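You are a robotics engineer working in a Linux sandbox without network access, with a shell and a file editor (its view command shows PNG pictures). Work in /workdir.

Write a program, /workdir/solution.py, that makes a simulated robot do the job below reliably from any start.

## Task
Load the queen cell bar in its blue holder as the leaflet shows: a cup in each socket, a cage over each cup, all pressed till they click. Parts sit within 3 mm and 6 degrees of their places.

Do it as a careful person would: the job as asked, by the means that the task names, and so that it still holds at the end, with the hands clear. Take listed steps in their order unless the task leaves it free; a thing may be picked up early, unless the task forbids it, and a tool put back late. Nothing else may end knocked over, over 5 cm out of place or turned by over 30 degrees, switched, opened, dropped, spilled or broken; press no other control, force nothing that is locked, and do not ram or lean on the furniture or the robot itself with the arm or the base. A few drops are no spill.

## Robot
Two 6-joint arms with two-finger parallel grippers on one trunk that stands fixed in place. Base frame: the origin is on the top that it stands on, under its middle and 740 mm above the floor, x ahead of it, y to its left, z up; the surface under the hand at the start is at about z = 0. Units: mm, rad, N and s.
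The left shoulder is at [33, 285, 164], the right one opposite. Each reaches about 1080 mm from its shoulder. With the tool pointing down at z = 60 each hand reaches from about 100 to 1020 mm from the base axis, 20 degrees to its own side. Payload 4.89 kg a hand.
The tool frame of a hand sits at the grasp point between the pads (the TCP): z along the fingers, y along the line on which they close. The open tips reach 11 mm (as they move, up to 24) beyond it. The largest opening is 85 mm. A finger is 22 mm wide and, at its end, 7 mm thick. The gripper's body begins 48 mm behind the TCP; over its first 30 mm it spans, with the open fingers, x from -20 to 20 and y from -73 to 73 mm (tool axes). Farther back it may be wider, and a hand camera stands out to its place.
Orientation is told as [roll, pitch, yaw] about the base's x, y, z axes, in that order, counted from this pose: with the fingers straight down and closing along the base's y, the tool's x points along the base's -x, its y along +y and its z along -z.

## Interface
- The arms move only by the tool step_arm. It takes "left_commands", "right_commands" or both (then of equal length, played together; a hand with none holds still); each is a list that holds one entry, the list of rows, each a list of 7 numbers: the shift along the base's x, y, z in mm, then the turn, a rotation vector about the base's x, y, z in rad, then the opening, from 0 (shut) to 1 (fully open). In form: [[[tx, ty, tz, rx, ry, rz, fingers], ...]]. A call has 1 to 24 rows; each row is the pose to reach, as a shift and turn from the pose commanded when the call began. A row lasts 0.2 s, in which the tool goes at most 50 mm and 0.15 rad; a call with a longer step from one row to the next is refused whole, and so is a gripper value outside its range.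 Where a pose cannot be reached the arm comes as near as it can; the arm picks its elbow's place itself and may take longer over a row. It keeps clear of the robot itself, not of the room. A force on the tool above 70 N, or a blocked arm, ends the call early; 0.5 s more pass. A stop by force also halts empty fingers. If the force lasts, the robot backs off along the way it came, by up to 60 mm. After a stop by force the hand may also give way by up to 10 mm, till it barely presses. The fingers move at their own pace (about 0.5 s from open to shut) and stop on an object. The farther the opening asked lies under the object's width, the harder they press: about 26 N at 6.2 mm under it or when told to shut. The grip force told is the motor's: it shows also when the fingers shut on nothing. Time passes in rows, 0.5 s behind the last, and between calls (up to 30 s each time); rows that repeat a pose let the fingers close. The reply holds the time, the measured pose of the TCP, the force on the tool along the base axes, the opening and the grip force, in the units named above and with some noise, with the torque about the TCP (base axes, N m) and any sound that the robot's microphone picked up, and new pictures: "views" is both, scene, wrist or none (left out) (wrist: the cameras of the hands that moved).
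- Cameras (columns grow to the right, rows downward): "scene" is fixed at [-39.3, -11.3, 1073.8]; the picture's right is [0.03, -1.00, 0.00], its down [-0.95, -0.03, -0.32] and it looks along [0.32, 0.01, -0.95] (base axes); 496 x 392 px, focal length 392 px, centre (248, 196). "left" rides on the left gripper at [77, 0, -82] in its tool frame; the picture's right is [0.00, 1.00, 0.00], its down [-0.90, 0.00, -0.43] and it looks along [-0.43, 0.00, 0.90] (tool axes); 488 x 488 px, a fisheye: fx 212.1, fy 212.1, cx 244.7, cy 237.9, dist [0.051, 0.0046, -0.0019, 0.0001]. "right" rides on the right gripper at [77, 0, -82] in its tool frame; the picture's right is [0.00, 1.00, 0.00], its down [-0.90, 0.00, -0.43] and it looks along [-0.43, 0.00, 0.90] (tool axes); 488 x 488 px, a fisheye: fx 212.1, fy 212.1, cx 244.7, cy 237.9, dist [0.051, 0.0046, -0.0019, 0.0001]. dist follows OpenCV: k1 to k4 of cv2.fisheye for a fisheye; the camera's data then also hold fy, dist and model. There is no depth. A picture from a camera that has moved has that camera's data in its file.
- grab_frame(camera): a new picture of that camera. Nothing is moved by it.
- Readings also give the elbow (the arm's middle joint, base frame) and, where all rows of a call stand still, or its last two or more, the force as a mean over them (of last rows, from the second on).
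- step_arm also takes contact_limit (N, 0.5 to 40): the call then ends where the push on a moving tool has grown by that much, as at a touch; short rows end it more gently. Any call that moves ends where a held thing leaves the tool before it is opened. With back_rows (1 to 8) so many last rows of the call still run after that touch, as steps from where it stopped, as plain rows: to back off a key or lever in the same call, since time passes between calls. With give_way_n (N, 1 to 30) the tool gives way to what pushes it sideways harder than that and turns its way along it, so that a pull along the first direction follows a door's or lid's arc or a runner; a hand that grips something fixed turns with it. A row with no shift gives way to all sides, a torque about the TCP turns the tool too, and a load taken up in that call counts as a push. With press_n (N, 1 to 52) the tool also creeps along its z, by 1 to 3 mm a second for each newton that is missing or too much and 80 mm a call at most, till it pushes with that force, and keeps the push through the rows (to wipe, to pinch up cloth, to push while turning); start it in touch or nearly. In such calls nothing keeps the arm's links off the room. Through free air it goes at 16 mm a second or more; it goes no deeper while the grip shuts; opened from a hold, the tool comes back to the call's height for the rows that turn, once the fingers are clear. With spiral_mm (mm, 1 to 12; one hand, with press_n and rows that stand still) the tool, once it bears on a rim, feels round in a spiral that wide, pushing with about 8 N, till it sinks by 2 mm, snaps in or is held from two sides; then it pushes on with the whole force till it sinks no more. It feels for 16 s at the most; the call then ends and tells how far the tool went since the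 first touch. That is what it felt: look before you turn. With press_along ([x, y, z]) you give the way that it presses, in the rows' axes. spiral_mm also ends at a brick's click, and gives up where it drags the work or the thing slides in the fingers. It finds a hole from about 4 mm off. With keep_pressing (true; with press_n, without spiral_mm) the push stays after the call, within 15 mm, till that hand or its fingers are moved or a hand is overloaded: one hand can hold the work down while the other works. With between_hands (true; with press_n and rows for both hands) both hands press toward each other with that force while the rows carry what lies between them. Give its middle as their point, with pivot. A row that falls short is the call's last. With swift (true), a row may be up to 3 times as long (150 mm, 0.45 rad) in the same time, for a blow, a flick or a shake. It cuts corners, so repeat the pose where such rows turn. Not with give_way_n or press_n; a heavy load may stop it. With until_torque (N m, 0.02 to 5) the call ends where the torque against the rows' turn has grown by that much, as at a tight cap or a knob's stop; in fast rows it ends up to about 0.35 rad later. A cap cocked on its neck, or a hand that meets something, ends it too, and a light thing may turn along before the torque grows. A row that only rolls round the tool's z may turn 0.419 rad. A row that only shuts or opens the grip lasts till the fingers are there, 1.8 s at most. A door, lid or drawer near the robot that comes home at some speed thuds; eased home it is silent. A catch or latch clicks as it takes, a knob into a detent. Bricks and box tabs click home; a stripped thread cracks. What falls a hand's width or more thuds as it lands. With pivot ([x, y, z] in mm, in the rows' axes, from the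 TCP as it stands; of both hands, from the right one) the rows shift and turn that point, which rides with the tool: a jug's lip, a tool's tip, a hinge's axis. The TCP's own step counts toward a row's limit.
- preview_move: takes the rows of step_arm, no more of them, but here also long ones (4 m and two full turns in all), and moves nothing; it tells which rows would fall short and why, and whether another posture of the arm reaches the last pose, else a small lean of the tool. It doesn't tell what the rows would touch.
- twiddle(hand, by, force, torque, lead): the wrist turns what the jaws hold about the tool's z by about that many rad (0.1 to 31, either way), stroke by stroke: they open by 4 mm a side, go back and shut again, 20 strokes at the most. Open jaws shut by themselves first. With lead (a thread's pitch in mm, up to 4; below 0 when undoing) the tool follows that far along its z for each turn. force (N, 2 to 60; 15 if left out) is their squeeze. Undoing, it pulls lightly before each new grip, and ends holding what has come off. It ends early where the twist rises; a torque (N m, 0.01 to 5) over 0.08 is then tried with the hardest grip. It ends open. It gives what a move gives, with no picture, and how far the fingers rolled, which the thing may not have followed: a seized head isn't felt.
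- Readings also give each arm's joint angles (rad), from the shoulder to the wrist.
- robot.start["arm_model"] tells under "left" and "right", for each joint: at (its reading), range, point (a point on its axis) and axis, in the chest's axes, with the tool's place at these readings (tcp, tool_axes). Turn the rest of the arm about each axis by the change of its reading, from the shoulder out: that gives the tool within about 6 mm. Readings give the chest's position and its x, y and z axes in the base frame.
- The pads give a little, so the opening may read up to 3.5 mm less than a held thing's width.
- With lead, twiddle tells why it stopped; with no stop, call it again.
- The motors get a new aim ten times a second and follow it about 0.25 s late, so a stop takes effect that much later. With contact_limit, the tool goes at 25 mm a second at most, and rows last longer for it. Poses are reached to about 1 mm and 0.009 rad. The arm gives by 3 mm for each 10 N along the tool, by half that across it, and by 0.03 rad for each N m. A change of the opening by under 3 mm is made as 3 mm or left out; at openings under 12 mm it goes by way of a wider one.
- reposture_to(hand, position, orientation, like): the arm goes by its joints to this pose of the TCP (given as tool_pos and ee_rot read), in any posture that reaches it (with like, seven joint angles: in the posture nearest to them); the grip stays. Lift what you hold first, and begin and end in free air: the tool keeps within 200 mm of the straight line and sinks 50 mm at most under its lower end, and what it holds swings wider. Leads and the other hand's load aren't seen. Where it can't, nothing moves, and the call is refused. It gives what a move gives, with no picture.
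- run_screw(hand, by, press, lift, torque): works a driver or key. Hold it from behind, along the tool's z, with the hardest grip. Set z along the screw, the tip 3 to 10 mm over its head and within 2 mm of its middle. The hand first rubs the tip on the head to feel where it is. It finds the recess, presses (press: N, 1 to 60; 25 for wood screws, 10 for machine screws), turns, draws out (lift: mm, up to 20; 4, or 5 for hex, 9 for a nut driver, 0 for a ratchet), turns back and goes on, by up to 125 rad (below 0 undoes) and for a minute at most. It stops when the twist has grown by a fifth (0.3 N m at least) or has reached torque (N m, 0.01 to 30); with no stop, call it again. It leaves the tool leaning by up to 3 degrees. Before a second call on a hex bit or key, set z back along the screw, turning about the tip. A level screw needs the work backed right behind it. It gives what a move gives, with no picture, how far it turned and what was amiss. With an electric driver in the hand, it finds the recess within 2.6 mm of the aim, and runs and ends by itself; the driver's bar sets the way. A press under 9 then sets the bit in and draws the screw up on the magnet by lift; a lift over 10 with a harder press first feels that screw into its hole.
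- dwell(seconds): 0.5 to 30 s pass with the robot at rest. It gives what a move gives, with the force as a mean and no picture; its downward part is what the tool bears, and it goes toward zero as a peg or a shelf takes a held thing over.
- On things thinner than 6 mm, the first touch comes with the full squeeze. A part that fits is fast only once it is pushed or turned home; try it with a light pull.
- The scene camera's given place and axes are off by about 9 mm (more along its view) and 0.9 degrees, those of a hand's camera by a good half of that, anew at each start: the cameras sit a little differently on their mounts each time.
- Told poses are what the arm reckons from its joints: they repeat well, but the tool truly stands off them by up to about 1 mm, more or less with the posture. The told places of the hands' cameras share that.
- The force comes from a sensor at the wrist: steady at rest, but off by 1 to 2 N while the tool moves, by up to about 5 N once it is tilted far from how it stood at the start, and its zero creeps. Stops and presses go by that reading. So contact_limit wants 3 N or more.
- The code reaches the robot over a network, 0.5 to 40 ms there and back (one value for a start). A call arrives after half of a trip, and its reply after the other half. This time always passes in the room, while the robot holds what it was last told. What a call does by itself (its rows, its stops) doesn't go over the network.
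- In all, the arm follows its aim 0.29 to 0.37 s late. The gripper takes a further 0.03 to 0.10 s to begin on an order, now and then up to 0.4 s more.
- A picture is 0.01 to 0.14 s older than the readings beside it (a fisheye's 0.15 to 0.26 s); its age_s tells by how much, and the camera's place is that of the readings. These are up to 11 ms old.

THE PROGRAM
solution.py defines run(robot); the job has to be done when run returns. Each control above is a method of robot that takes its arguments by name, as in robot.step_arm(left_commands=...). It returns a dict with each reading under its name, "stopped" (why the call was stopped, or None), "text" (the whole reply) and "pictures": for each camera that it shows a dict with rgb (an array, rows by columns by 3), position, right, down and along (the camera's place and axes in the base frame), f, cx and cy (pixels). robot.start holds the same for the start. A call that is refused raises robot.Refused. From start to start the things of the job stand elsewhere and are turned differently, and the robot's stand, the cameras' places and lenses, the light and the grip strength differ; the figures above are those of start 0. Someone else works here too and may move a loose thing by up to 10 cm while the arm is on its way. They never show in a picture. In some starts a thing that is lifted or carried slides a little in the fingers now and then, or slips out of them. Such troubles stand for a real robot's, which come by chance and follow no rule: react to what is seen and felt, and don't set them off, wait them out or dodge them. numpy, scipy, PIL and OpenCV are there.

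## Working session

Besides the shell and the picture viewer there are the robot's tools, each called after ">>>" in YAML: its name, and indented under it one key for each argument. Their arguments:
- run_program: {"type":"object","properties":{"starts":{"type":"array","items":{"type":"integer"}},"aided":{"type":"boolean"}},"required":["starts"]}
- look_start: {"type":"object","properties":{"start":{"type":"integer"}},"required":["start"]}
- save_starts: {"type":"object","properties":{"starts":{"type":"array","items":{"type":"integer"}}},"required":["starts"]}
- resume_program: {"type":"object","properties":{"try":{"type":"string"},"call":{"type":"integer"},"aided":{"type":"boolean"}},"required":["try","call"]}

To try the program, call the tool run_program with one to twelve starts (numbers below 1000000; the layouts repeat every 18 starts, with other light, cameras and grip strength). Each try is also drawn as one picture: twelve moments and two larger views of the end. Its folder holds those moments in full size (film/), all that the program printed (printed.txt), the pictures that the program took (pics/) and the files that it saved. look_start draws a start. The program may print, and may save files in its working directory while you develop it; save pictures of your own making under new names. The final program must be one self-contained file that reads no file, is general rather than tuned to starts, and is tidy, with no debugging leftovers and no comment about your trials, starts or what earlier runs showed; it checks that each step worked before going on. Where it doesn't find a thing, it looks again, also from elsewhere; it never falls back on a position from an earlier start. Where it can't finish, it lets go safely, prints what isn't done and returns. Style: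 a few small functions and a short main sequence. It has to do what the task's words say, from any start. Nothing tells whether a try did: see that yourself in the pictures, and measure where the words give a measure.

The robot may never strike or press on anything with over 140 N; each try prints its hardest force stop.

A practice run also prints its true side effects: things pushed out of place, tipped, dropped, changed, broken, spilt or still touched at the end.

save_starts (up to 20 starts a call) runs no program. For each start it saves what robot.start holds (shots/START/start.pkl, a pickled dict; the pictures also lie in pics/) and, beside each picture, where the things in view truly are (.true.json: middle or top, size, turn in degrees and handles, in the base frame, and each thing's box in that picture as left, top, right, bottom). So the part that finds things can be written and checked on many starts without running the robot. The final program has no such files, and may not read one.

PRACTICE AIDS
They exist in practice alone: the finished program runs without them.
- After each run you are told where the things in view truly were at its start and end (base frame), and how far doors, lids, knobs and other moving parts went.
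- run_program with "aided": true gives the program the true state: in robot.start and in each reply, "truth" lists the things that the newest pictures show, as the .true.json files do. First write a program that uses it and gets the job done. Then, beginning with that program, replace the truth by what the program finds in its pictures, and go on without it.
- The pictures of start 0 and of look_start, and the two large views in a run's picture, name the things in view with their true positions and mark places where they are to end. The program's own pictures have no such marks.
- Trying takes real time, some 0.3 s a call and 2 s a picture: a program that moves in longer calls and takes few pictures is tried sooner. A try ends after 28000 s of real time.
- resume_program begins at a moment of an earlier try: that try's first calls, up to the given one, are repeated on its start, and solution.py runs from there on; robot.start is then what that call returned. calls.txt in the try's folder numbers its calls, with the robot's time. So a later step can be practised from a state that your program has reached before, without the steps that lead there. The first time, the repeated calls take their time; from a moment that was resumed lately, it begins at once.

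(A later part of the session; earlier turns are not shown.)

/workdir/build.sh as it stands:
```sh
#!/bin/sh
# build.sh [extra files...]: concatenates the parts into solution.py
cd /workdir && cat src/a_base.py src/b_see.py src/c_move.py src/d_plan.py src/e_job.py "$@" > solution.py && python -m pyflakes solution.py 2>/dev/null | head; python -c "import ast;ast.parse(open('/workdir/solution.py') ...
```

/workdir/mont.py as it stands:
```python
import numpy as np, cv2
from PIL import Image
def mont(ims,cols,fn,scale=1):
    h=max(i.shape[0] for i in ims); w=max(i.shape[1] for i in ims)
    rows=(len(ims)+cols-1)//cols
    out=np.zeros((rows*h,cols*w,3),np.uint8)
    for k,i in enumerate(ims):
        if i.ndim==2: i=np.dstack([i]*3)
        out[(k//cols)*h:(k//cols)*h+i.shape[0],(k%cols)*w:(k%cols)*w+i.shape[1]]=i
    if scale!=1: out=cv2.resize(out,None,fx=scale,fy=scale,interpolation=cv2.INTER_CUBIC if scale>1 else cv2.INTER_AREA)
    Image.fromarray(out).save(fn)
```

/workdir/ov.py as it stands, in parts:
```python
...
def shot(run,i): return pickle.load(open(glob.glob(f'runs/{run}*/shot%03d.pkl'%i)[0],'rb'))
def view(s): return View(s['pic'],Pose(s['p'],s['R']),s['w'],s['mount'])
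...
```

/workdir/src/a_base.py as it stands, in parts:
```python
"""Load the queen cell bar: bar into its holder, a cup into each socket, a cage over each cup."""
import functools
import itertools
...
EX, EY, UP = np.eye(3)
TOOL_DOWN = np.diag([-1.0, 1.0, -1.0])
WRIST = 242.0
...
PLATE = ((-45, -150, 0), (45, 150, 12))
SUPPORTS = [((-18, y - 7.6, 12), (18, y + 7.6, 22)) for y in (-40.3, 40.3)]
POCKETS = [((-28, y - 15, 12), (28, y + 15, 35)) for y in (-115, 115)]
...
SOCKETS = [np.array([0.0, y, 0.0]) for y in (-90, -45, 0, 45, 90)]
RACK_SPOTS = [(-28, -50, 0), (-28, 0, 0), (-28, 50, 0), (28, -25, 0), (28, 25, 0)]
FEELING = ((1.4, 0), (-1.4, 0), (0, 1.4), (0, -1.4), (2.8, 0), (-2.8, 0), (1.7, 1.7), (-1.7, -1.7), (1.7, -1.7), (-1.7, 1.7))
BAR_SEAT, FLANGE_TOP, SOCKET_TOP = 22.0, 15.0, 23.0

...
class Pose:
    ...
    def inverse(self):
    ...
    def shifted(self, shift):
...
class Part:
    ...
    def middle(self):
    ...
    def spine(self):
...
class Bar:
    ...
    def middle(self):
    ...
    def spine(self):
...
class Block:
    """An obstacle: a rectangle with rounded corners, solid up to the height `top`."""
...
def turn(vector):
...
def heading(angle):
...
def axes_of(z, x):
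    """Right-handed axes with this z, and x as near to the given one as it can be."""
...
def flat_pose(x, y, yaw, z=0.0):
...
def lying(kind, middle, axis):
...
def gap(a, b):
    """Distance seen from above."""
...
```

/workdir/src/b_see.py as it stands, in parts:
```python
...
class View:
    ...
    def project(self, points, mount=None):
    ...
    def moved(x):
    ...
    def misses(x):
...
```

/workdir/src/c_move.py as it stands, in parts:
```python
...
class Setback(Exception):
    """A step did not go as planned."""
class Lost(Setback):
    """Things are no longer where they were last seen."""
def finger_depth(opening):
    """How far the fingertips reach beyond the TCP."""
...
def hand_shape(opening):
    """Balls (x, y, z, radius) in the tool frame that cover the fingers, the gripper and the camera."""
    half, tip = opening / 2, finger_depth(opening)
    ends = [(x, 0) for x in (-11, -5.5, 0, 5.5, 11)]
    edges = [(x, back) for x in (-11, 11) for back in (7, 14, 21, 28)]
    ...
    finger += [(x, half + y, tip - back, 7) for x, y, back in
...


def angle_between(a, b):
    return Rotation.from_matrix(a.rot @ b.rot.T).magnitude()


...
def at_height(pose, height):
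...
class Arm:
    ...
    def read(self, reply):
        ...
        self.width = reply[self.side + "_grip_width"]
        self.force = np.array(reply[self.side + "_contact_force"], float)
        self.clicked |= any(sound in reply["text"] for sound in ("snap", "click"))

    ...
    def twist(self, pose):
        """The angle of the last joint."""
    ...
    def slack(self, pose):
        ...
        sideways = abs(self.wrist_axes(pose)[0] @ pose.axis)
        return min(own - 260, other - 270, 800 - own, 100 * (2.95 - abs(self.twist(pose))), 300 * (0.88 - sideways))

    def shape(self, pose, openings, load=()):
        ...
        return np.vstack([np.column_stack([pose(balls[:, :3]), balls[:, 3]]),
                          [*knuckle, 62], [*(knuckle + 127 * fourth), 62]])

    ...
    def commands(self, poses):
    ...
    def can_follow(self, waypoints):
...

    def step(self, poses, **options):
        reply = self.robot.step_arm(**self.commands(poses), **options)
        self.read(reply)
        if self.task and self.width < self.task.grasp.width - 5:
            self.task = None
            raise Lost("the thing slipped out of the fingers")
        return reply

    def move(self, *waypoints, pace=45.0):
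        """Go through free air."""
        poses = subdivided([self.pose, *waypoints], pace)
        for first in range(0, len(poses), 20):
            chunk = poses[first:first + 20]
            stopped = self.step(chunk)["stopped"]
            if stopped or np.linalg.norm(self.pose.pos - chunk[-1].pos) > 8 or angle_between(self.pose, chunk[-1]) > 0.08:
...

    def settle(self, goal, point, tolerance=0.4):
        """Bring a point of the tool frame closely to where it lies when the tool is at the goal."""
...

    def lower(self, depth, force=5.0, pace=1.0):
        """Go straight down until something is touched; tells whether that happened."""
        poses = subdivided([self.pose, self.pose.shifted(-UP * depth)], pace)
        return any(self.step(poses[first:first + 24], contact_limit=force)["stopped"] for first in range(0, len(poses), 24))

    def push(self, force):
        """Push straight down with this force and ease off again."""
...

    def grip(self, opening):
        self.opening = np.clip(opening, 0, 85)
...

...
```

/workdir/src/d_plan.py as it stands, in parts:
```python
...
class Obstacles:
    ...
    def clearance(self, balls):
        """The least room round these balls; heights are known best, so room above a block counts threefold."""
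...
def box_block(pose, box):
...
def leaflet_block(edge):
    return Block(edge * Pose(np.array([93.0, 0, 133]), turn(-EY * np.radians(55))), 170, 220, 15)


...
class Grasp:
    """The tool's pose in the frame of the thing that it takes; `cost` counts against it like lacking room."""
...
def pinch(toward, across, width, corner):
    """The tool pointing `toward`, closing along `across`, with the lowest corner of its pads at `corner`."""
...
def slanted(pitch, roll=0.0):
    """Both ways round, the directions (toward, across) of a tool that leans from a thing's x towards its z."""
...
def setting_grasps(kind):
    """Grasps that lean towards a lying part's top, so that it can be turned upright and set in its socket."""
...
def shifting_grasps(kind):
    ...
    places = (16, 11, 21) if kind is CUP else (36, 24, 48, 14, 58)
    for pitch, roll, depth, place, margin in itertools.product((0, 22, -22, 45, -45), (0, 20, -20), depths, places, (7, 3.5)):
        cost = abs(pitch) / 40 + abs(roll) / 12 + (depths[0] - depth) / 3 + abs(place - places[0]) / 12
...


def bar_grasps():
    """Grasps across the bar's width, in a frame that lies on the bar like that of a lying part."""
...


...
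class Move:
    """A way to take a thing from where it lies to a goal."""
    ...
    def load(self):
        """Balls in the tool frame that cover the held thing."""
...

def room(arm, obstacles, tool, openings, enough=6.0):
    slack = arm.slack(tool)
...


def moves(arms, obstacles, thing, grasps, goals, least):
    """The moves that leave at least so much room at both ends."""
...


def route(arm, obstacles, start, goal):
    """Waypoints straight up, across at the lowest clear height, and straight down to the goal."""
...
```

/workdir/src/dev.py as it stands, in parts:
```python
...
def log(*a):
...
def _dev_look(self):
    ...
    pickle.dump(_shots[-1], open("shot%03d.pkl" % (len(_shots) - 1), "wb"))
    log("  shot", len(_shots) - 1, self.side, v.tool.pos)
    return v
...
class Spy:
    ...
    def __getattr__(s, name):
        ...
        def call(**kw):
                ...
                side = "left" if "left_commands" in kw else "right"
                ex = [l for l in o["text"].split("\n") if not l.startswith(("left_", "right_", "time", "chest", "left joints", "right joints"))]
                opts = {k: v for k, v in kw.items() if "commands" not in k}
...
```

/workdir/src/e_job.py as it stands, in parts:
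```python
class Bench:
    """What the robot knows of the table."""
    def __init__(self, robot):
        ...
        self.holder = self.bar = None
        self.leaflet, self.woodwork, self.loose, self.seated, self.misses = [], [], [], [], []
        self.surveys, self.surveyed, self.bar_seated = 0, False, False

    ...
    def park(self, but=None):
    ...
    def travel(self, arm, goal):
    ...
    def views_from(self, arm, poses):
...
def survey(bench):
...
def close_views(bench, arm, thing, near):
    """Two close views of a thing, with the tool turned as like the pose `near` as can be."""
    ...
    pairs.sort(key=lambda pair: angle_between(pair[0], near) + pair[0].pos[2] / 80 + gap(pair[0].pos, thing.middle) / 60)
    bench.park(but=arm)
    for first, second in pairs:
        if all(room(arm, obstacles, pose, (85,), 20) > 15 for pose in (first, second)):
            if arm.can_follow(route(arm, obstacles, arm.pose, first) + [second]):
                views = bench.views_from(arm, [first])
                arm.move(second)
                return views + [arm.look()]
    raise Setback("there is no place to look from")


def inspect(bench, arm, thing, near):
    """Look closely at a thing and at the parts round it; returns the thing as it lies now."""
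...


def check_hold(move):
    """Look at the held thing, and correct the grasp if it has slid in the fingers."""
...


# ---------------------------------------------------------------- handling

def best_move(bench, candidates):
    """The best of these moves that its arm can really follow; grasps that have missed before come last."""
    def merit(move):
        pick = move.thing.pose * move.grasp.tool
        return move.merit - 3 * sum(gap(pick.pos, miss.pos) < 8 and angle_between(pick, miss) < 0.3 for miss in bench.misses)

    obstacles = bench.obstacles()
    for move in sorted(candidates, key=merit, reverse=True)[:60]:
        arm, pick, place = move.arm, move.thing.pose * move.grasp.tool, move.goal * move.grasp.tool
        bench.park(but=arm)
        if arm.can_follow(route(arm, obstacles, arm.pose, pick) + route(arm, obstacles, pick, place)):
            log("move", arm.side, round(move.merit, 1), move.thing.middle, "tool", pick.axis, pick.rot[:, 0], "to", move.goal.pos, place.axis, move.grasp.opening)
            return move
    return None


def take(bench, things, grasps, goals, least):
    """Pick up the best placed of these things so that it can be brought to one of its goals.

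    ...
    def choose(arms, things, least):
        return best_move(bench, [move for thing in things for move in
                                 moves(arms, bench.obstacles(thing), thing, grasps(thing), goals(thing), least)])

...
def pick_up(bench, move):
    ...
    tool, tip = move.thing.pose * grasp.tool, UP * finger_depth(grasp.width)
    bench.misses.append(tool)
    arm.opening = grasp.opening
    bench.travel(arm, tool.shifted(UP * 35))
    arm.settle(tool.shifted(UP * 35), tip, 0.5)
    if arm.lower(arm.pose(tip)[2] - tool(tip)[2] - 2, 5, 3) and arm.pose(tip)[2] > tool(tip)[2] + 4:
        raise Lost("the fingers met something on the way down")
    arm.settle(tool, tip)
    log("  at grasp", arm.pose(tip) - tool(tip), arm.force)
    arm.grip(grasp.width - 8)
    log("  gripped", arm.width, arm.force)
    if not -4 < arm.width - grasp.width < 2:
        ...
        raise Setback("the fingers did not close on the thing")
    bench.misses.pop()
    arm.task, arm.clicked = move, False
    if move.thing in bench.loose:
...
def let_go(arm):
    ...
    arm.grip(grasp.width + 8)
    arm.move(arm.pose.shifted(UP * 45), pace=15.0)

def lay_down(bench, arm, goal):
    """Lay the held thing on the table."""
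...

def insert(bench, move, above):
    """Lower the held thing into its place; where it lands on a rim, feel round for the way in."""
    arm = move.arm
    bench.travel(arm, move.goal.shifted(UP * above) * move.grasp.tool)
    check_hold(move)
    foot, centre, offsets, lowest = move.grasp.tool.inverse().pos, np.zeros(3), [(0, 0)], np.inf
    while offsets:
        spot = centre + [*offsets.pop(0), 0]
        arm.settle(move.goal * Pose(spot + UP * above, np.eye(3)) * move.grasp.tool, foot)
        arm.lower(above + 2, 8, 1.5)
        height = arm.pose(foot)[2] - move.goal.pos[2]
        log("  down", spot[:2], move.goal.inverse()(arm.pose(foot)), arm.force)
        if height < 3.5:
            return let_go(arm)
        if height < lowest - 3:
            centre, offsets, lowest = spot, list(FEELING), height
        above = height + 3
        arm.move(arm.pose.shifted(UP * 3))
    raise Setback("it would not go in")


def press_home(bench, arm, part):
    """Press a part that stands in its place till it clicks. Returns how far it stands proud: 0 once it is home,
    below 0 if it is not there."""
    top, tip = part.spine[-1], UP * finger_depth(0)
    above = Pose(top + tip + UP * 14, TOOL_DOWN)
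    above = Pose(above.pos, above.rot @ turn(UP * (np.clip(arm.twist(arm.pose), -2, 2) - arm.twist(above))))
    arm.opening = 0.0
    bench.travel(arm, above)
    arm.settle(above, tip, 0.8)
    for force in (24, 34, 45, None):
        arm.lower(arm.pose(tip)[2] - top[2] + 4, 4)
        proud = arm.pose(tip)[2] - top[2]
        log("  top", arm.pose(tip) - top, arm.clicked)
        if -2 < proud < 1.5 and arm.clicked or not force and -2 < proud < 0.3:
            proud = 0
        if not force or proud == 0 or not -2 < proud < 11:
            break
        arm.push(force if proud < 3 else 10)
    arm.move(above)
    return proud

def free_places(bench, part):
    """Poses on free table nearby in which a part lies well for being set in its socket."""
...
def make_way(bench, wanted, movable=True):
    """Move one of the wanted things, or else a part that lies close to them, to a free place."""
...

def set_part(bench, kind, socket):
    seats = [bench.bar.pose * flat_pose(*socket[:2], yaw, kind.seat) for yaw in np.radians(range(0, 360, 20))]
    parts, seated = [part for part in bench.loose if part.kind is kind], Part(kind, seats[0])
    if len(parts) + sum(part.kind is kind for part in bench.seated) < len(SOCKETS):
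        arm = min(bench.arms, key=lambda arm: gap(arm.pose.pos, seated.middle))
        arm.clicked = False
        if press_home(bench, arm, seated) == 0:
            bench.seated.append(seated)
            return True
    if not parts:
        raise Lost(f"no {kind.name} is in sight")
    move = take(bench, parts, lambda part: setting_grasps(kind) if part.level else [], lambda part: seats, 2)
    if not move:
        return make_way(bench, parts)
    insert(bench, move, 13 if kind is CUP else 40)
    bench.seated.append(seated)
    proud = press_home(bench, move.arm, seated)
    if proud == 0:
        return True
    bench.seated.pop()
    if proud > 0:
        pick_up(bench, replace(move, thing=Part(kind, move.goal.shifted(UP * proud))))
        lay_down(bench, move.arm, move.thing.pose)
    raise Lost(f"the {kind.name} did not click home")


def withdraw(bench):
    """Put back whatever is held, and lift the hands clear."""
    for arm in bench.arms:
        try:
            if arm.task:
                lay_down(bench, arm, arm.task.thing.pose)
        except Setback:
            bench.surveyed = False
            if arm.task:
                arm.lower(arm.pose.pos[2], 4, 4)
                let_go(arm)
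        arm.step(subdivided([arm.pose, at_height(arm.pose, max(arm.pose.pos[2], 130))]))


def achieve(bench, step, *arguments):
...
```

View /workdir/v/a.png

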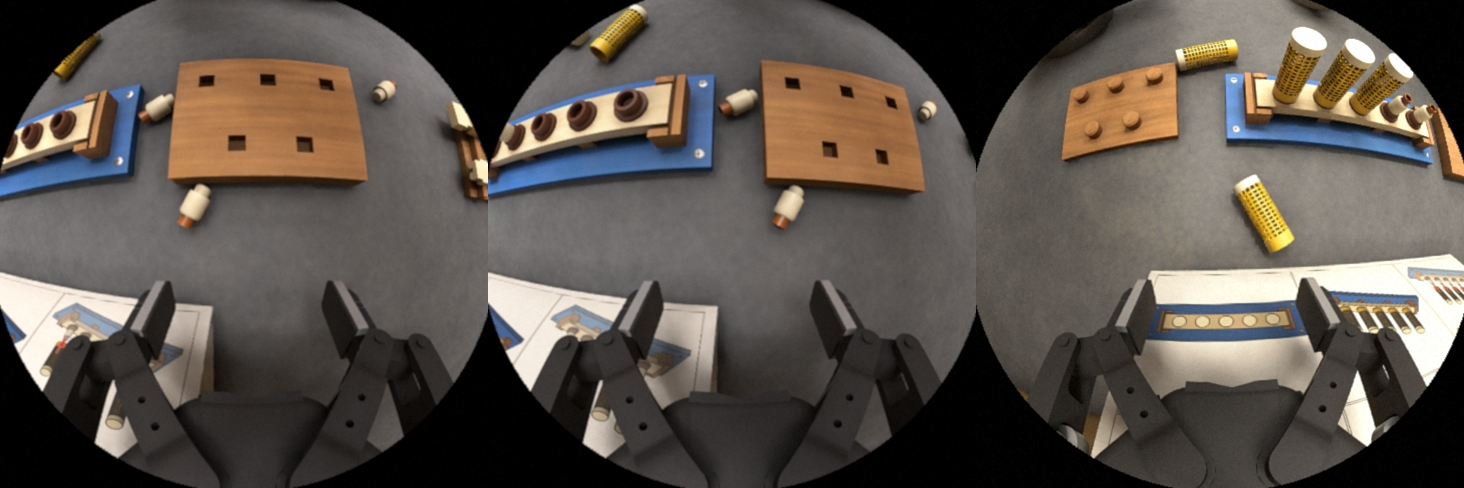

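```bash
cd /workdir && cat > t_leaf.py <<'E'
import sys; sys.argv=['x']
exec(open('ov.py').read().split("if __name__")[0])
ims=[]
for run,ids in (('012_start0',(0,4)),('012_start9',(4,))):
  for i in ids:
    s=shot(run,i); t=[t for t in s['truth'] if 'leaflet' in t['name']][0]
    s['mount']=[q for q in (shot(run,k) for k in range(16,60)) if q['side']==s['side']][0]['mount']
    v=view(s); e=flat_pose(*t['centre'][:2],np.radians(t['yaw']+90))*flat_pose(-96.5,0,0)
    im=np.ascontiguousarray(cv2.resize(v.lens['rgb'],None,fx=2,fy=2,interpolation=cv2.INTER_CUBIC))
    for ang,c in ((55,(255,0,0)),(62,(0,255,0)),(68,(0,0,255))):
        a=np.radians(ang)
        for y in (-210,210):
            for z in np.arange(0,266,12):
                p=v.project(e([z/np.tan(a),y,z]))*2+.5; cv2.circle(im,tuple(p.astype(int).tolist()),2,c,-1)
    ims.append(im[:560, 0:600] if s['side']=='right' else im[:560,376:])
mont(ims,3,'v/a.png')
E
python t_leaf.py
```

```text
Traceback (most recent call last):
  File "/workdir/t_leaf.py", line 6, in <module>
    s=shot(run,i); t=[t for t in s['truth'] if 'leaflet' in t['name']][0]
                     ~~~~~~~~~~~~~~~~~~~~~~~~~~~~~~~~~~~~~~~~~~~~~~~~~^^^
IndexError: list index out of range
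```

View /workdir/v/a.png

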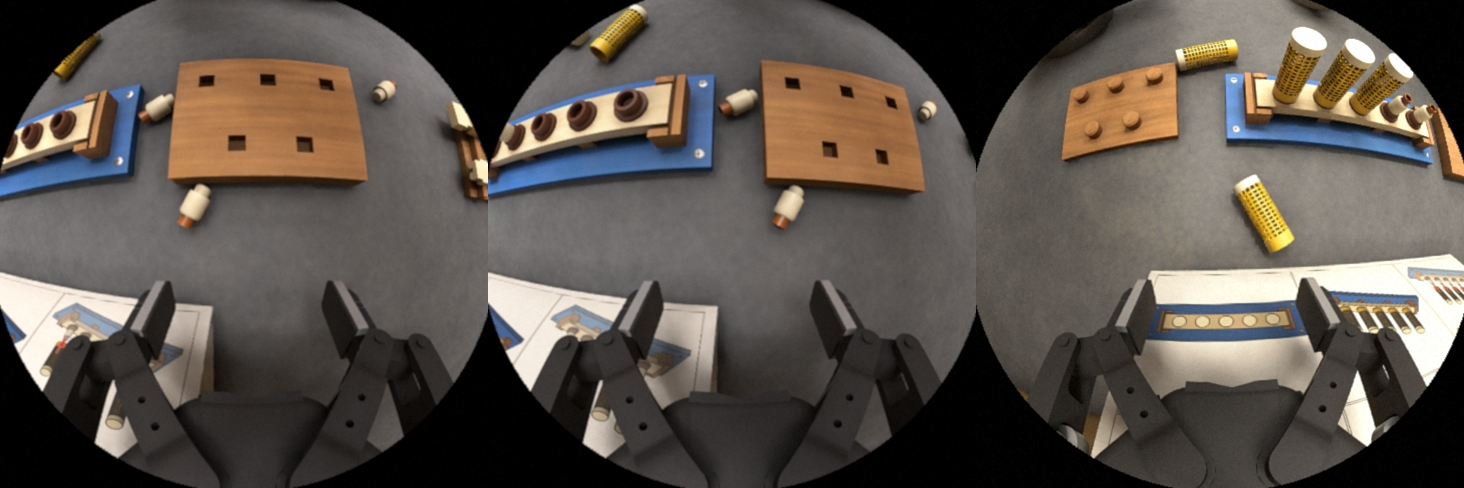

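```bash
cd /workdir && sed -i "s/t=\[t for t in s\['truth'\] if 'leaflet' in t\['name'\]\]\[0\]/t=[t for k in range(8) for t in shot(run,k)['truth'] if 'leaflet' in t['name']][0]/; s/(('012_start0',(0,4)),('012_start9',(4,)))/(('012_start0',(3,4)),('012_start9',(7,)))/; s/ims.append(im.*/ims.append(im[:600,100:876])/" t_leaf.py && python t_leaf.py
```

```text
(no output)
```

View /workdir/v/a.png

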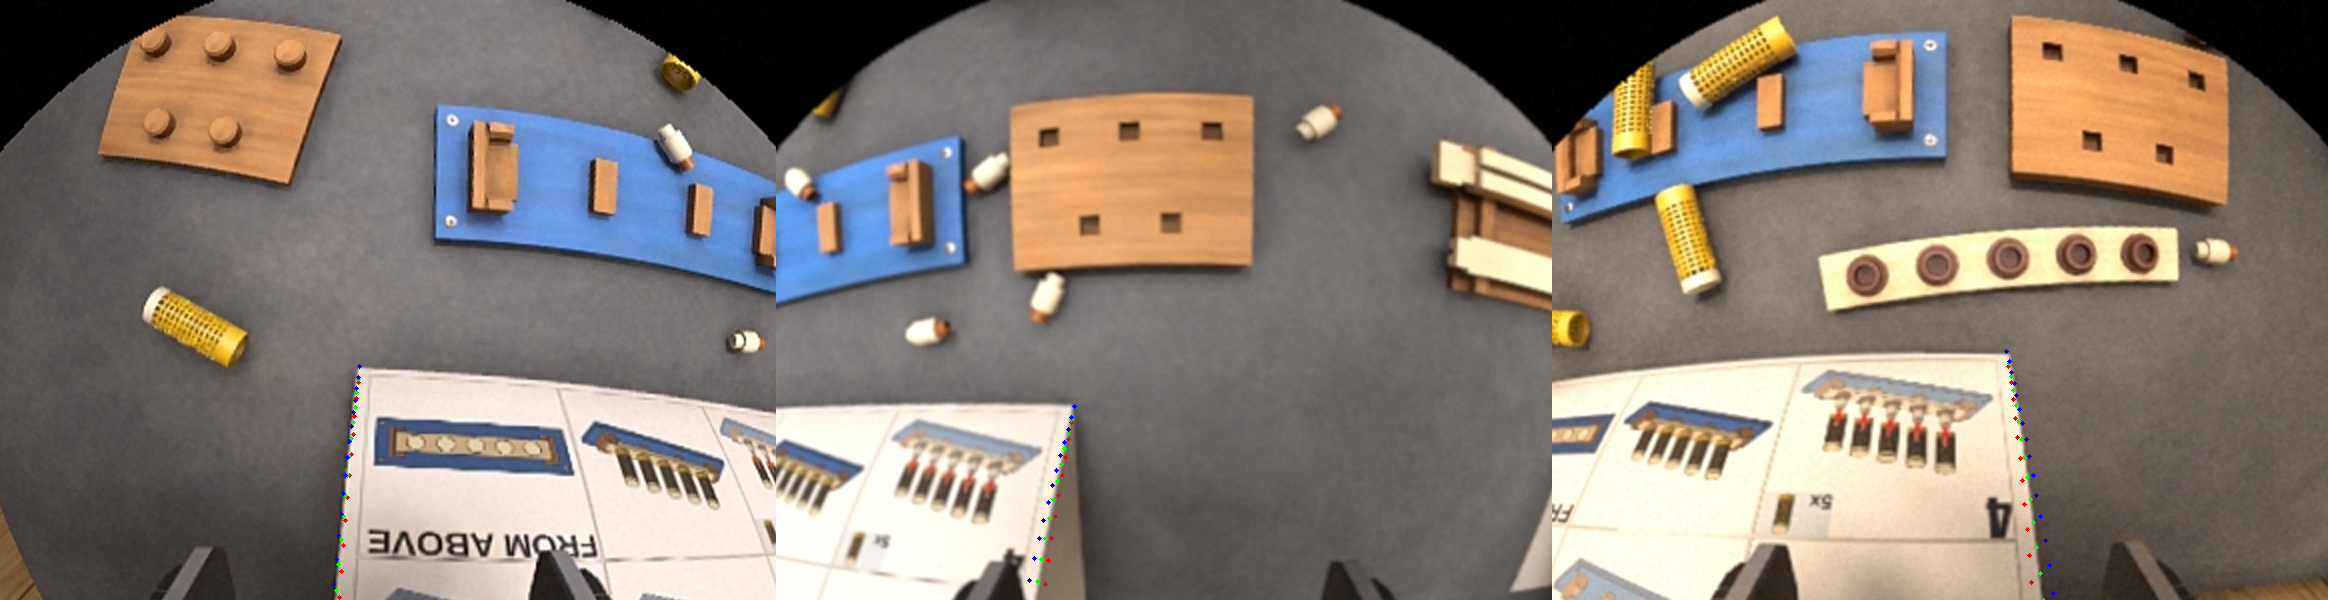

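```bash
cd /workdir
cp -r src src_v1 && python - <<'E'
import re
def sub(fn, old, new):
    s=open(fn).read(); assert s.count(old)==1,(fn,old,s.count(old)); open(fn,'w').write(s.replace(old,new))
def between(fn,a,b,new):
    s=open(fn).read(); i=s.index(a); j=s.index(b,i) if b else len(s); open(fn,'w').write(s[:i]+new+s[j:])
A,B,C,D,E=('src/%s.py'%n for n in('a_base','b_see','c_move','d_plan','e_job'))
between(A,'FEELING =','BAR_SEAT,','')
between(C,'    ends = [(x, 0)','def angle_between','''    finger = [(x, half + y, tip, 0) for x in (-11, -5.5, 0, 5.5, 11) for y in (0, 7)]
    finger += [(x * side, half + y, tip - back, 0) for x, y in ((11, 0), (11, 7), (7, 14)) for side in (-1, 1)
               for back in (7, 14, 21, 28)]
    finger += [(x, half + y, tip - back, 7) for x, y, back in
               ((-7, 8, 35), (7, 8, 35), (-13, 7, 44), (13, 7, 44), (-7, 25, 50), (7, 25, 50), (0, 17, 43))]
    finger += [(0, half / 2 + 40, tip / 2 - 62, 12), (0, 58 + half / 8, -72, 13), (-12, 20, -60, 12), (12, 20, -60, 12)]
    body = [(0, 0, -98, 42), (0, 0, -140, 42), (0, 0, -190, 48), (0, 0, -WRIST, 70)]
    cameras = [(81, 0, -97, 28), (-40, 0, -96, 23), (-40, 0, -110, 23)]
    return np.vstack([finger, np.array(finger) * [1, -1, 1, 1], body, cameras])


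''')
sub(C,'[*knuckle, 62], [*(knuckle + 127 * fourth), 62]','[*knuckle, 80], [*(knuckle + 127 * fourth), 95]')
sub(C,'''        return min(own - 260, other - 270, 800 - own, 100 * (2.95 - abs(self.twist(pose))), 300 * (0.88 - sideways))''',
'''        fingers = gap(pose([(x, y, 11) for x in (-11, 11) for y in (-50, 50)]), self.base).min()
        return min(own - 260, other - 270, 800 - own, 3 * (fingers - 95),
                   100 * (2.95 - abs(self.twist(pose))), 300 * (0.88 - sideways))''')
sub(C,'''        self.force = np.array(reply[self.side + "_contact_force"], float)\n''','')
between(C,'    def step(self','    def move(','''    def step(self, poses, **options):
        """One call of the robot; returns why it was stopped, if it was."""
        try:
            reply = self.robot.step_arm(**self.commands(poses), **options)
        except self.robot.Refused as refusal:
            raise Setback(str(refusal)) from refusal
        self.read(reply)
        if self.task and (self.width < self.task.grasp.width - 5 or "left the tool" in reply["text"]):
            self.task = None
            raise Lost("the thing slipped out of the fingers")
        return reply["stopped"]

''')
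sub(C,'stopped = self.step(chunk)["stopped"]','stopped = self.step(chunk)')
sub(C,'contact_limit=force)["stopped"] for','contact_limit=force) for')
between(C,'    def settle(','    def lower(','''    def settle(self, goal, point, tolerance=0.7):
        """Bring a point of the tool frame closely to where it lies when the tool is at the goal."""
        for _ in range(2):
            if np.linalg.norm(self.pose(point) - goal(point)) > tolerance:
                self.step([Pose(goal(point) - self.pose.rot @ point, self.pose.rot)] * 2)

''')
sub(C,'''    def grip(self''','''    def feel_round(self):
        """Feel in a spiral for the hole on whose rim the held thing has landed."""
        self.step([self.pose] * 3, press_n=9, spiral_mm=5, press_along=[0, 0, -1])

    def grip(self''')
sub(D,'''    return Block(edge * Pose(np.array([93.0, 0, 133]), turn(-EY * np.radians(55))), 170, 220, 15)''',
'''    """The leaflet's slope, taken steeper than it is so that the margin grows with the height."""
    return Block(edge * Pose(np.array([48.0, 0, 133]), turn(-EY * np.radians(70))), 165, 220, 4)''')
between(D,'    for pitch, roll, depth, place, margin in','def bar_grasps','''    pitches = (0, 22, -22, 42, -42, 55, -55)
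    for pitch, roll, depth, place, margin in itertools.product(pitches, (0, 20, -20), depths, places, (7, 3.5)):
        cost = abs(pitch) / 40 + abs(roll) / 12 + (depths[0] - depth) / 3 + abs(place - places[0]) / 12
        corner = turn(UP * np.radians(roll)) @ [-depth, 0, place]
        grasps += [Grasp(pinch(*way, width, corner), width, width + 2 * margin, cost) for way in slanted(pitch, roll)]
    for lean, depth, aside, way in itertools.product(pitches[:5], depths[:2], (0, 6, -6), (1, -1)):
        toward = turn(UP * np.radians(lean)) @ -EX
        rot = axes_of(toward, np.cross(UP * way, toward))
        tool = Pose(UP * middle + rot @ [aside, 0, depth - finger_depth(kind.length)], rot)
        cost = (2.5 if kind is CUP else 1) + abs(lean) / 40 + (depths[0] - depth + abs(aside) / 2) / 3
        grasps.append(Grasp(tool, kind.length, kind.length + 13, cost))
    return grasps


''')
between(D,'def moves(','def route(','''def moves(bench, arm, thing, grasps, goals, least):
    """The better moves that leave at least so much room at both ends; grasps that were tried before count less."""
    obstacles, picks, found = bench.obstacles(thing), [], []
    for grasp in grasps:
        tool = thing.pose * grasp.tool
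        space = room(arm, obstacles, tool, (grasp.opening, grasp.width))
        if space > least:
            picks.append((space - grasp.cost - 3 * sum(alike(tool, old) for old in bench.tried), grasp))
    for merit, grasp in sorted(picks, key=lambda pick: -pick[0])[:12]:
        places = [(room(arm, obstacles, goal * grasp.tool, (grasp.width + 8, grasp.width)), goal) for goal in goals]
        found += [Move(merit + space, arm, thing, grasp, goal)
                  for space, goal in sorted(places, key=lambda place: -place[0])[:3] if space > least]
    return found


''')
sub(D,'def room(arm','''def alike(a, b):
    return abs(a.pos - b.pos).max() < 8 and (a.rot * b.rot).sum() > 2.9


def room(arm''')
sub(E,'self.misses = ','self.tried = ')
between(E,'    bench.park(but=arm)\n    for first, second','def inspect(','''    bench.park(but=arm)
    clear = (pair for pair in pairs if all(room(arm, obstacles, pose, (85,), 25) > 20 for pose in pair))
    for first, second in itertools.islice(clear, 20):
        if arm.can_follow(route(arm, obstacles, arm.pose, first) + route(arm, obstacles, first, second)):
            return bench.views_from(arm, [first, second])
    raise Setback("there is no place to look from")


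''')
between(E,'def check_hold(','# ---------------------------------------------------------------- handling','')
between(E,'def best_move(','def take(','''def best_move(bench, candidates):
    """The best of these moves that its arm can really follow."""
    obstacles = bench.obstacles()
    for move in sorted(candidates, key=lambda move: -move.merit)[:20]:
        arm, pick, place = move.arm, move.thing.pose * move.grasp.tool, move.goal * move.grasp.tool
        bench.park(but=arm)
        if arm.can_follow(route(arm, obstacles, arm.pose, pick) + route(arm, obstacles, pick, place)):
            log("move", arm.side, round(move.merit, 1), move.thing.middle, "tool", pick.axis, pick.rot[:, 0], "to", move.goal.pos, place.axis, move.grasp.opening)
            return move
        bench.tried.append(pick)
    return None


''')
sub(E,'''        return best_move(bench, [move for thing in things for move in
                                 moves(arms, bench.obstacles(thing), thing, grasps(thing), goals(thing), least)])''',
'''        options = [(thing, grasps(thing), goals(thing)) for thing in things]
        return best_move(bench, [move for arm in arms for option in options for move in moves(bench, arm, *option, least)])''')
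sub(E,'bench.misses.append(tool)','bench.tried.append(tool)')
sub(E,'    bench.misses.pop()\n','')
sub(E,'arm.settle(tool.shifted(UP * 35), tip, 0.5)','arm.settle(tool.shifted(UP * 35), tip, 1.0)')
sub(E,'arm.settle(tool, tip)','arm.settle(tool, tip, 0.5)')
sub(E,'log("  at grasp", arm.pose(tip) - tool(tip), arm.force)','log("  at grasp", arm.pose(tip) - tool(tip))')
sub(E,'log("  gripped", arm.width, arm.force)','log("  gripped", arm.width)')
sub(E,'arm.move(arm.pose.shifted(UP * 45), pace=15.0)','arm.move(arm.pose.shifted(UP * 75), pace=15.0)')
between(E,'def insert(','def free_places(','''def insert(bench, move, above):
    """Lower the held thing into its place; where it lands on a rim, feel round for the way in."""
    arm, foot = move.arm, move.grasp.tool.inverse().pos
    start = move.goal.shifted(UP * above) * move.grasp.tool
    bench.travel(arm, start)
    arm.settle(start, foot)
    for last in (False, False, True):
        arm.lower(max(arm.pose(foot)[2] - move.goal.pos[2], 0) + 2, 7, 1.5)
        log("  down", arm.pose(foot) - move.goal.pos)
        if arm.pose(foot)[2] - move.goal.pos[2] < (4.5 if last else 3):
            return let_go(arm)
        if not last:
            arm.feel_round()
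    raise Setback("it would not go in")


def press_home(bench, arm, part):
    """Press a part that stands in its place till it clicks.

    Returns how far it then stands proud: 0 once it is home, and below 0 if it is not there.
    """
    def feel_top():
        arm.lower(arm.pose(tip)[2] - top[2] + 4, 4)
        log("  top", arm.pose(tip) - top, arm.clicked)
        return arm.pose(tip)[2] - top[2]

    top, tip = part.spine[-1], UP * finger_depth(0)
    above = Pose(top + tip + UP * 14, TOOL_DOWN)
    above = Pose(above.pos, above.rot @ turn(UP * (np.clip(arm.twist(arm.pose), -2, 2) - arm.twist(above))))
    arm.opening = 0.0
    bench.travel(arm, above.shifted(UP * 30))
    arm.move(above, pace=15.0)
    arm.settle(above, tip, 1.0)
    proud = feel_top()
    for force in (24, 34, 45):
        if -2 < proud < 11 and proud != 0:
            arm.push(force if proud < 3 else 10)
            proud = feel_top()
            if -2 < proud < 1.5 and (arm.clicked or force == 45):
                proud = 0
    arm.move(above.shifted(UP * 30))
    return proud


''')
between(E,'def set_part(',None,'''def set_part(bench, kind, socket):
    seats = [bench.bar.pose * flat_pose(*socket[:2], yaw, kind.seat) for yaw in np.radians(range(0, 360, 20))]
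    parts, seated = [part for part in bench.loose if part.kind is kind], Part(kind, seats[0])
    missing = len(parts) + sum(part.kind is kind for part in bench.seated) < len(SOCKETS)
    if not missing or press_home(bench, bench.arms[int(seated.middle[1] > 0)], seated) != 0:
        if not parts:
            raise Lost(f"no {kind.name} is in sight")
        move = take(bench, parts, lambda part: setting_grasps(kind) if part.level else [], lambda part: seats, 2)
        if not move:
            return make_way(bench, parts)
        bench.surveyed = False
        insert(bench, move, 13 if kind is CUP else 40)
        proud = press_home(bench, move.arm, seated)
        if proud > 0:
            pick_up(bench, replace(move, thing=Part(kind, move.goal.shifted(UP * proud))))
            lay_down(bench, move.arm, move.thing.pose)
        if proud != 0:
            raise Lost(f"the {kind.name} did not click home")
        bench.surveyed = True
    bench.seated.append(seated)
    return True


def withdraw(bench):
    """Put back whatever is held, and lift the hands clear."""
    for arm in bench.arms:
        try:
            if arm.task:
                lay_down(bench, arm, arm.task.thing.pose)
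        except Setback:
            bench.surveyed = False
            if arm.task:
                arm.lower(arm.pose.pos[2], 4, 4)
                let_go(arm)
        if arm.pose.pos[2] < 80:
            arm.move(at_height(arm.pose, 130), pace=20.0)


def achieve(bench, step, *arguments):
    """Repeat a step till it tells that it is done, recovering from setbacks."""
    patience = 24
    while patience > 0:
        patience -= 1
        try:
            withdraw(bench)
            if not bench.surveyed:
                survey(bench)
            if step(bench, *arguments):
                return True
        except Setback as setback:
            print("Trying again:", setback)
            log("SETBACK", setback)
            if isinstance(setback, Lost):
                bench.surveyed, patience = False, patience - 3
    return False


def run(robot):
    bench = Bench(robot)
    steps = [("the bar", seat_bar)]
    steps += [(f"{kind.name} {number}", set_part, kind, socket)
              for kind in (CUP, CAGE) for number, socket in enumerate(SOCKETS, 1)]
    while steps and achieve(bench, *steps[0][1:]):
        log("DONE", steps[0][0])
        steps.pop(0)
    with contextlib.suppress(Setback):
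        withdraw(bench)
        bench.park()
    print("Not done: " + ", ".join(step[0] for step in steps) if steps else "The cell bar is loaded.")
''')
sub(A,'import functools','import contextlib\nimport functools')
sub('src/dev.py','''    log("  shot", len(_shots) - 1, self.side, v.tool.pos)''','''    log("  shot", len(_shots) - 1, self.side, v.tool.pos, "cpu %.0f" % time.process_time())''')
sub('src/dev.py','("left_", "right_", "time",','("hardest", "stops so far", "left_", "right_", "time",')
E
./build.sh src/dev.py
```

```text
1263 solution.py
```

```bash
cd /workdir && cat > edit.py <<'E'
def sub(fn, old, new):
    s=open(fn).read(); assert s.count(old)==1,(fn,old,s.count(old)); open(fn,'w').write(s.replace(old,new))
def between(fn,a,b,new):
    s=open(fn).read(); i=s.index(a); j=s.index(b,i) if b else len(s); open(fn,'w').write(s[:i]+new+s[j:])
A,B,C,D,E=('src/%s.py'%n for n in('a_base','b_see','c_move','d_plan','e_job'))
E
python - <<'E'
exec(open('edit.py').read())
sub(E,'        bench.surveyed = False\n        insert(','        insert(')
sub(E,'        bench.surveyed = True\n    bench.seated.append','    bench.seated.append')
between(E,'    for force in (24, 34, 45):','    arm.move(above.shifted(UP * 30))\n    return proud','''    for force in (24, 24, 34):
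        if not -2 < proud < 11:
            break
        arm.push(force if proud < 3 else 10)
        proud = feel_top()
        if -2 < proud < 1.5 and (arm.clicked or force > 30):
            proud, arm.clicked = 0, False
            break
''')
sub(E,'arm.task, arm.clicked = move, False','arm.task = move')
E
cat > sim.py <<'E'
"""Planner-only dry run on the true layouts (random part directions)."""
import sys,json,pickle,time
VERB='-v' in sys.argv
log=(lambda *a:print(*a)) if VERB else (lambda *a:0)
exec(''.join(open(f'src/{f}.py').read() for f in('a_base','b_see','c_move','d_plan','e_job')))
np.set_printoptions(precision=1,suppress=True,linewidth=170)
def things(s):
    th={}
    for c in ['scene','left','right']:
        for t in json.load(open(f'shots/{s}/pics/000_{c}.true.json'))['things']: th[(t['name'],tuple(t['centre']))]=t
    return list(th.values())
def build(s,seed):
    rng=np.random.default_rng(seed); T=things(s)
    class R: start=pickle.load(open(f'shots/{s}/start.pkl','rb')); Refused=KeyError
    b=Bench(R); get=lambda n:[t for t in T if t['name']==n]
    fp=lambda t,d=90:flat_pose(*t['centre'][:2],np.radians(t['yaw']+d))
    if not get('cup rack') or not get('cell bar') or not get('cage rack'): return None
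    c=get('cup rack')[0]['centre']; b.holder=flat_pose(c[0],c[1]-265,0)
    b.fixed+=[box_block(b.holder,box) for box in (PLATE,*SUPPORTS,*POCKETS)]
    b.leaflet=[leaflet_block(fp(get('cell bar leaflet')[0])*flat_pose(-96.5,0,0))]
    cr=fp(get('cage rack')[0])
    b.woodwork=[Block(fp(get('cup rack')[0]),55,75,20),Block(cr,55,75,10)]+[Block(flat_pose(*p[:2],0),11,11,22,11) for p in cr(np.array(RACK_SPOTS))]
    b.bar=Bar(fp(get('cell bar')[0]))
    for t in get('queen cell cup')+get('roller cage'):
        k=CUP if 'cup' in t['name'] else CAGE; m=np.array(t['centre'],float)
        if m[2]<k.radius+2: m[2]=k.radius
        opts=[lying(k,m,heading(np.radians(t['yaw']+a))) for a in rng.permutation([0,90,180,270])]
        def cl(p):
            pts=p.pose([(0,y*k.radius,z*k.length) for y in(-.8,0,.8) for z in(0,.25,.5,.75,1)])
            return min(b.obstacles().clearance(np.column_stack([pts,np.zeros(len(pts))])),1)
        b.loose.append(max(opts,key=cl))
    while sum(p.kind is CUP for p in b.loose)<5: b.loose.append(lying(CUP,np.array([230,470,8.5]),EX))
    b.surveyed=True
    return b
def _step(self,poses,**o): self.pose=poses[-1]
Arm.step=_step; Arm.can_follow=lambda s,w:True; Arm.look=lambda s:None
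def _grip(s,o): s.opening=o; s.width=o+8
Arm.grip=_grip
def survey(b): b.surveyed=True
def inspect(b,arm,thing,near): close_views(b,arm,thing,near); return thing
def press_home(b,arm,p): return 0
stats=[]
_ld=lay_down
def lay_down(b,arm,goal):
    m=arm.task; stats.append('%s%.0f'%(m.thing.kind.name[:2],m.merit)); _ld(b,arm,goal.shifted(UP*(m.thing.kind.radius-goal.pos[2])))
if __name__=='__main__':
  seed=int(sys.argv[1])
  for s in [int(a) for a in sys.argv[2:] if a!='-v'] or range(18):
    b=build(s,seed)
    if not b: print(s,'incomplete'); continue
    t=time.time(); stats.clear()
    steps=[("bar",seat_bar)]+[(f"{k.name}{n}",set_part,k,so) for k in(CUP,CAGE) for n,so in enumerate(SOCKETS,1)]
    import io
    with contextlib.redirect_stdout(sys.stdout if VERB else io.StringIO()):
        while steps and achieve(b,*steps[0][1:]): steps.pop(0); stats.append('|')
    print(s,'FAILED '+steps[0][0] if steps else 'ok',' '.join(stats),'%.0fs'%(time.time()-t),[(p.middle,p.pose.axis) for p in b.loose if steps and steps[0][0][:2]==p.kind.name[:2]],flush=True)
E
export OMP_NUM_THREADS=1; (timeout 550 python sim.py 0 $(seq 0 8) > /tmp/s1.txt 2>&1 &  timeout 550 python sim.py 0 $(seq 9 17) > /tmp/s2.txt 2>&1; wait); cat /tmp/s1.txt /tmp/s2.txt | cut -c1-300
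```

```text
0 ok cu12 | | cu11 | cu10 | cu10 | cu6 | | | | ca12 | ca10 | 12s []
1 ok cu12 | | | | | cu10 | | ca12 | ca10 | ca10 | ca7 | 14s []
2 ok ca9 | | cu11 | cu10 | cu9 | cu-4 | | | ca12 | ca12 | ca10 | 16s []
3 ok cu7 | | | | cu11 | cu11 | | | | | ca9 | 8s []
4 incomplete
5 ok cu11 | | | | | cu11 | | | ca12 | ca12 | ca11 | 10s []
6 ok ca12 | | | | cu9 | cu8 | | | | | ca9 | 8s []
7 incomplete
8 ok | | | | cu11 | cu10 | | | | | ca11 | 6s []
9 incomplete
10 incomplete
11 incomplete
12 incomplete
13 FAILED bar ca1 11s []
14 ok cu8 | | | | | cu8 | | | ca12 | ca10 | | 11s []
15 ok ca11 cu11 cu7 | | | | cu11 | cu9 | | | | ca12 | ca11 | 14s []
16 incomplete
17 incomplete
```

```bash
cd /workdir && python - <<'E'
exec(open('edit.py').read())
sub('sim.py','''    return list(th.values())''','''    import glob,os
    extra=[pickle.load(open(f,'rb')) for f in sorted(glob.glob(f'runs/01[12]_start{s}/shot00[0-7].pkl'))]
    if os.path.exists(f'data/s{s}.pkl'):
        d=pickle.load(open(f'data/s{s}.pkl','rb')); extra+=d if isinstance(d,list) else []
    for e in extra:
        for t in (e.get('truth') if isinstance(e,dict) else None) or []:
            if not any(k[0]==t['name'] and gap(np.array(k[1]),t['centre'])<15 for k in th): th[(t['name'],tuple(t['centre']))]=t
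    return list(th.values())''')
sub('sim.py',"    if not get('cup rack') or","    if not get('cup rack'): T.append(dict(name='cup rack',centre={7:[290,355,10],11:[340,305,10]}.get(s,[290,305,10]),yaw=-90)); print('guessed rack')\n    if not get('cup rack') or")
E
export OMP_NUM_THREADS=1; timeout 550 python sim.py 0 4 7 9 10 11 12 16 17 | cut -c1-300;  python sim.py 0 13 -v | cut -c1-200 | head -20; python summ.py 13
```

```text
4 ok ca12 | | | | | cu10 | | | | ca12 | ca12 | 9s []
7 incomplete
9 ok ca10 ca10 | | | cu11 | cu11 | cu3 | | | | ca12 | ca11 | 13s []
guessed rack
10 ok cu9 | | | cu11 | cu11 | cu7 | | ca11 | ca11 | | ca7 | 16s []
11 incomplete
12 ok ca11 ca11 | | | | | | | | | | ca11 | 9s []
guessed rack
16 ok | | | | | cu11 | | ca12 | ca12 | ca11 | ca10 | 12s []
17 ok ca12 cu3 | | | | cu11 | cu10 | | | | ca9 | ca11 | 11s []
move right 0.7 [359.   20.   13.8] tool [ 0.4 -0.1 -0.9] [-0.9  0.1 -0.4] to [281.2  58.   14.8] [ 0.3  0.2 -0.9] 41.5
move right 1.0 [359.   20.   13.8] tool [-0.4  0.1 -0.9] [-0.9  0.1  0.4] to [281.2  22.   14.8] [-0.3  0.2 -0.9] 34.5
  at grasp [0. 0. 0.]
  gripped 27.5
Trying again: nothing can be got at
SETBACK nothing can be got at
Trying again: nothing can be got at
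SETBACK nothing can be got at
Trying again: nothing can be got at
SETBACK nothing can be got at
Trying again: nothing can be got at
SETBACK nothing can be got at
Trying again: nothing can be got at
SETBACK nothing can be got at
Trying again: nothing can be got at
SETBACK nothing can be got at
13 FAILED bar ca1 11s []
== 13 L [546.3, 128.4, 256.9] R [475.4, -410.4, 257.1] cam [ -19.7 -135.8 1056.3] 447.4
   cage rack (290,-175,11|-90)
   cell bar (169,140,12|-114)
   cell bar leaflet (552,0,133|-93)
   cup rack (385,356,10|-88)
   queen cell cup (181,378,9|-132) (268,180,21|-138) (312,341,9|146) (312,380,9|-51) (353,170,9|-73)
   roller cage (187,-78,14|-138) (278,-276,19|-158 t100) (348,-170,24|95) (359,20,14|81) (398,-250,14|73)
```

```bash
cd /workdir && python - <<'E'
exec(open('edit.py').read())
between('sim.py',"    if not get('cup rack'): T.append","    b.fixed+=",'''    if not get('cell bar') or not get('cage rack'): return None
    H=[(t['centre'][0],t['centre'][1]+d) for n,d in(('cup rack',-265),('cage rack',265)) for t in get(n) if t['centre'][0] in(290,340) and t['centre'][1]+d in(-10,40,90)]
    if not H: H=[{10:(290,90),16:(290,40)}.get(s,(290,40))]
    if not get('cup rack'): T.append(dict(name='cup rack',centre=[H[0][0],H[0][1]+265,10],yaw=-90))
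    b.holder=flat_pose(*H[0],0)
''')
E
export OMP_NUM_THREADS=1; (for k in 1 2; do timeout 280 python sim.py $k; done > /tmp/s1.txt 2>&1 &  for k in 3 4; do timeout 280 python sim.py $k; done > /tmp/s2.txt 2>&1; wait); cat /tmp/s1.txt /tmp/s2.txt | grep -v " ok \|incomplete" | cut -c1-300; cat /tmp/s1.txt /tmp/s2.txt | grep -c " ok "; grep -h -- "-[0-9]" /tmp/s1.txt /tmp/s2.txt | cut -c1-150
```

```text
2 FAILED bar cu7 2s []
2 FAILED bar cu7 2s []
2 FAILED bar cu7 2s []
2 FAILED bar cu7 2s []
60
```

```bash
cd /workdir && python summ.py 2; python sim.py 1 2 -v | cut -c1-200 | head -8; cat /tmp/s1.txt | cut -c1-100 | head -18
```

```text
== 2 L [549.7, 112.3, 304.5] R [467.5, -310.2, 330.2] cam [  12.6  -29.7 1080.7] 351.3
   cage rack (396,-209,11|-86)
   cell bar (242,42,12|-90)
   cell bar leaflet (582,40,133|-87)
   cup rack (367,325,10|-93)
   queen cell cup (169,216,9|-32) (255,208,9|110) (260,365,9|-110) (333,421,9|-136) (420,130,9|-62)
   roller cage (136,82,14|-52) (176,-98,14|-102) (312,-179,14|-62) (373,113,26|177) (469,-306,14|-102)
move left 7.1 [255.  208.    8.5] tool [-0.1  0.4 -0.9] [-0.3  0.9  0.4] to [ 175.7 -191.8    9.5] [-0.2 -0.3 -0.9] 46
move left 7.1 [255.  208.    8.5] tool [-0.1  0.4 -0.9] [-0.3  0.9  0.4] to [ 175.7 -191.8    9.5] [-0.2 -0.3 -0.9] 46
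  at grasp [-0.  0.  0.]
  gripped 33
Trying again: nothing can be got at
SETBACK nothing can be got at
Trying again: nothing can be got at
SETBACK nothing can be got at
0 ok cu12 | | | cu11 | cu7 | cu6 | | | | | ca8 | 9s []
1 ok cu10 | | | | | cu10 | | ca11 | ca10 | ca10 | ca7 | 14s []
2 FAILED bar cu7 2s []
3 ok cu7 | | | | | | | | | ca12 | ca9 | 8s []
4 ok ca12 | | | | | cu10 | | | | | ca12 | 6s []
5 ok cu12 | | | | cu10 | cu10 | | | ca12 | ca12 | ca11 | 11s []
6 ok ca12 | | | | cu11 | cu9 | | | | ca10 | ca9 | 10s []
7 incomplete
8 ok | | | | | | | | | | ca11 | 5s []
9 ok ca11 ca10 | | cu11 | cu11 | cu10 | cu3 | | | | ca12 | ca11 | 14s []
10 ok cu12 | | | cu11 | cu10 | cu7 | ca11 | | ca9 | ca11 | ca7 ca11 | 18s []
11 incomplete
12 ok ca12 ca12 | | | | cu11 | cu10 | | | | | ca11 | 10s []
13 ok ca12 cu4 | | cu9 | cu7 | cu5 | cu4 | | | ca12 | ca12 | ca11 ca12 | 19s []
14 ok cu8 | | | cu11 | cu10 | cu8 | | | ca11 | ca11 | ca12 | 14s []
15 ok ca12 cu11 cu7 | | | | cu11 | cu10 | | | | ca12 | ca11 | 13s []
16 ok | | | | cu11 | cu10 | | | ca12 | ca11 | ca8 | 10s []
17 ok ca12 cu3 | | | | cu11 | cu10 | | | ca12 | ca10 | ca10 | 14s []
```

View /workdir/shots/2/pics/000_scene.png

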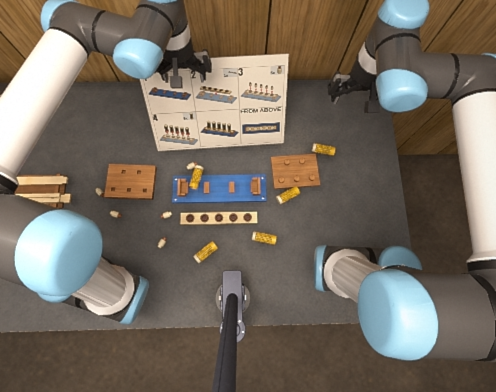

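```bash
cd /workdir && sed -i 's/{10:(290,90),16:(290,40)}/{10:(290,90),16:(290,40),2:(340,40)}/' sim.py && ./build.sh src/dev.py
```

```text
1263 solution.py
```

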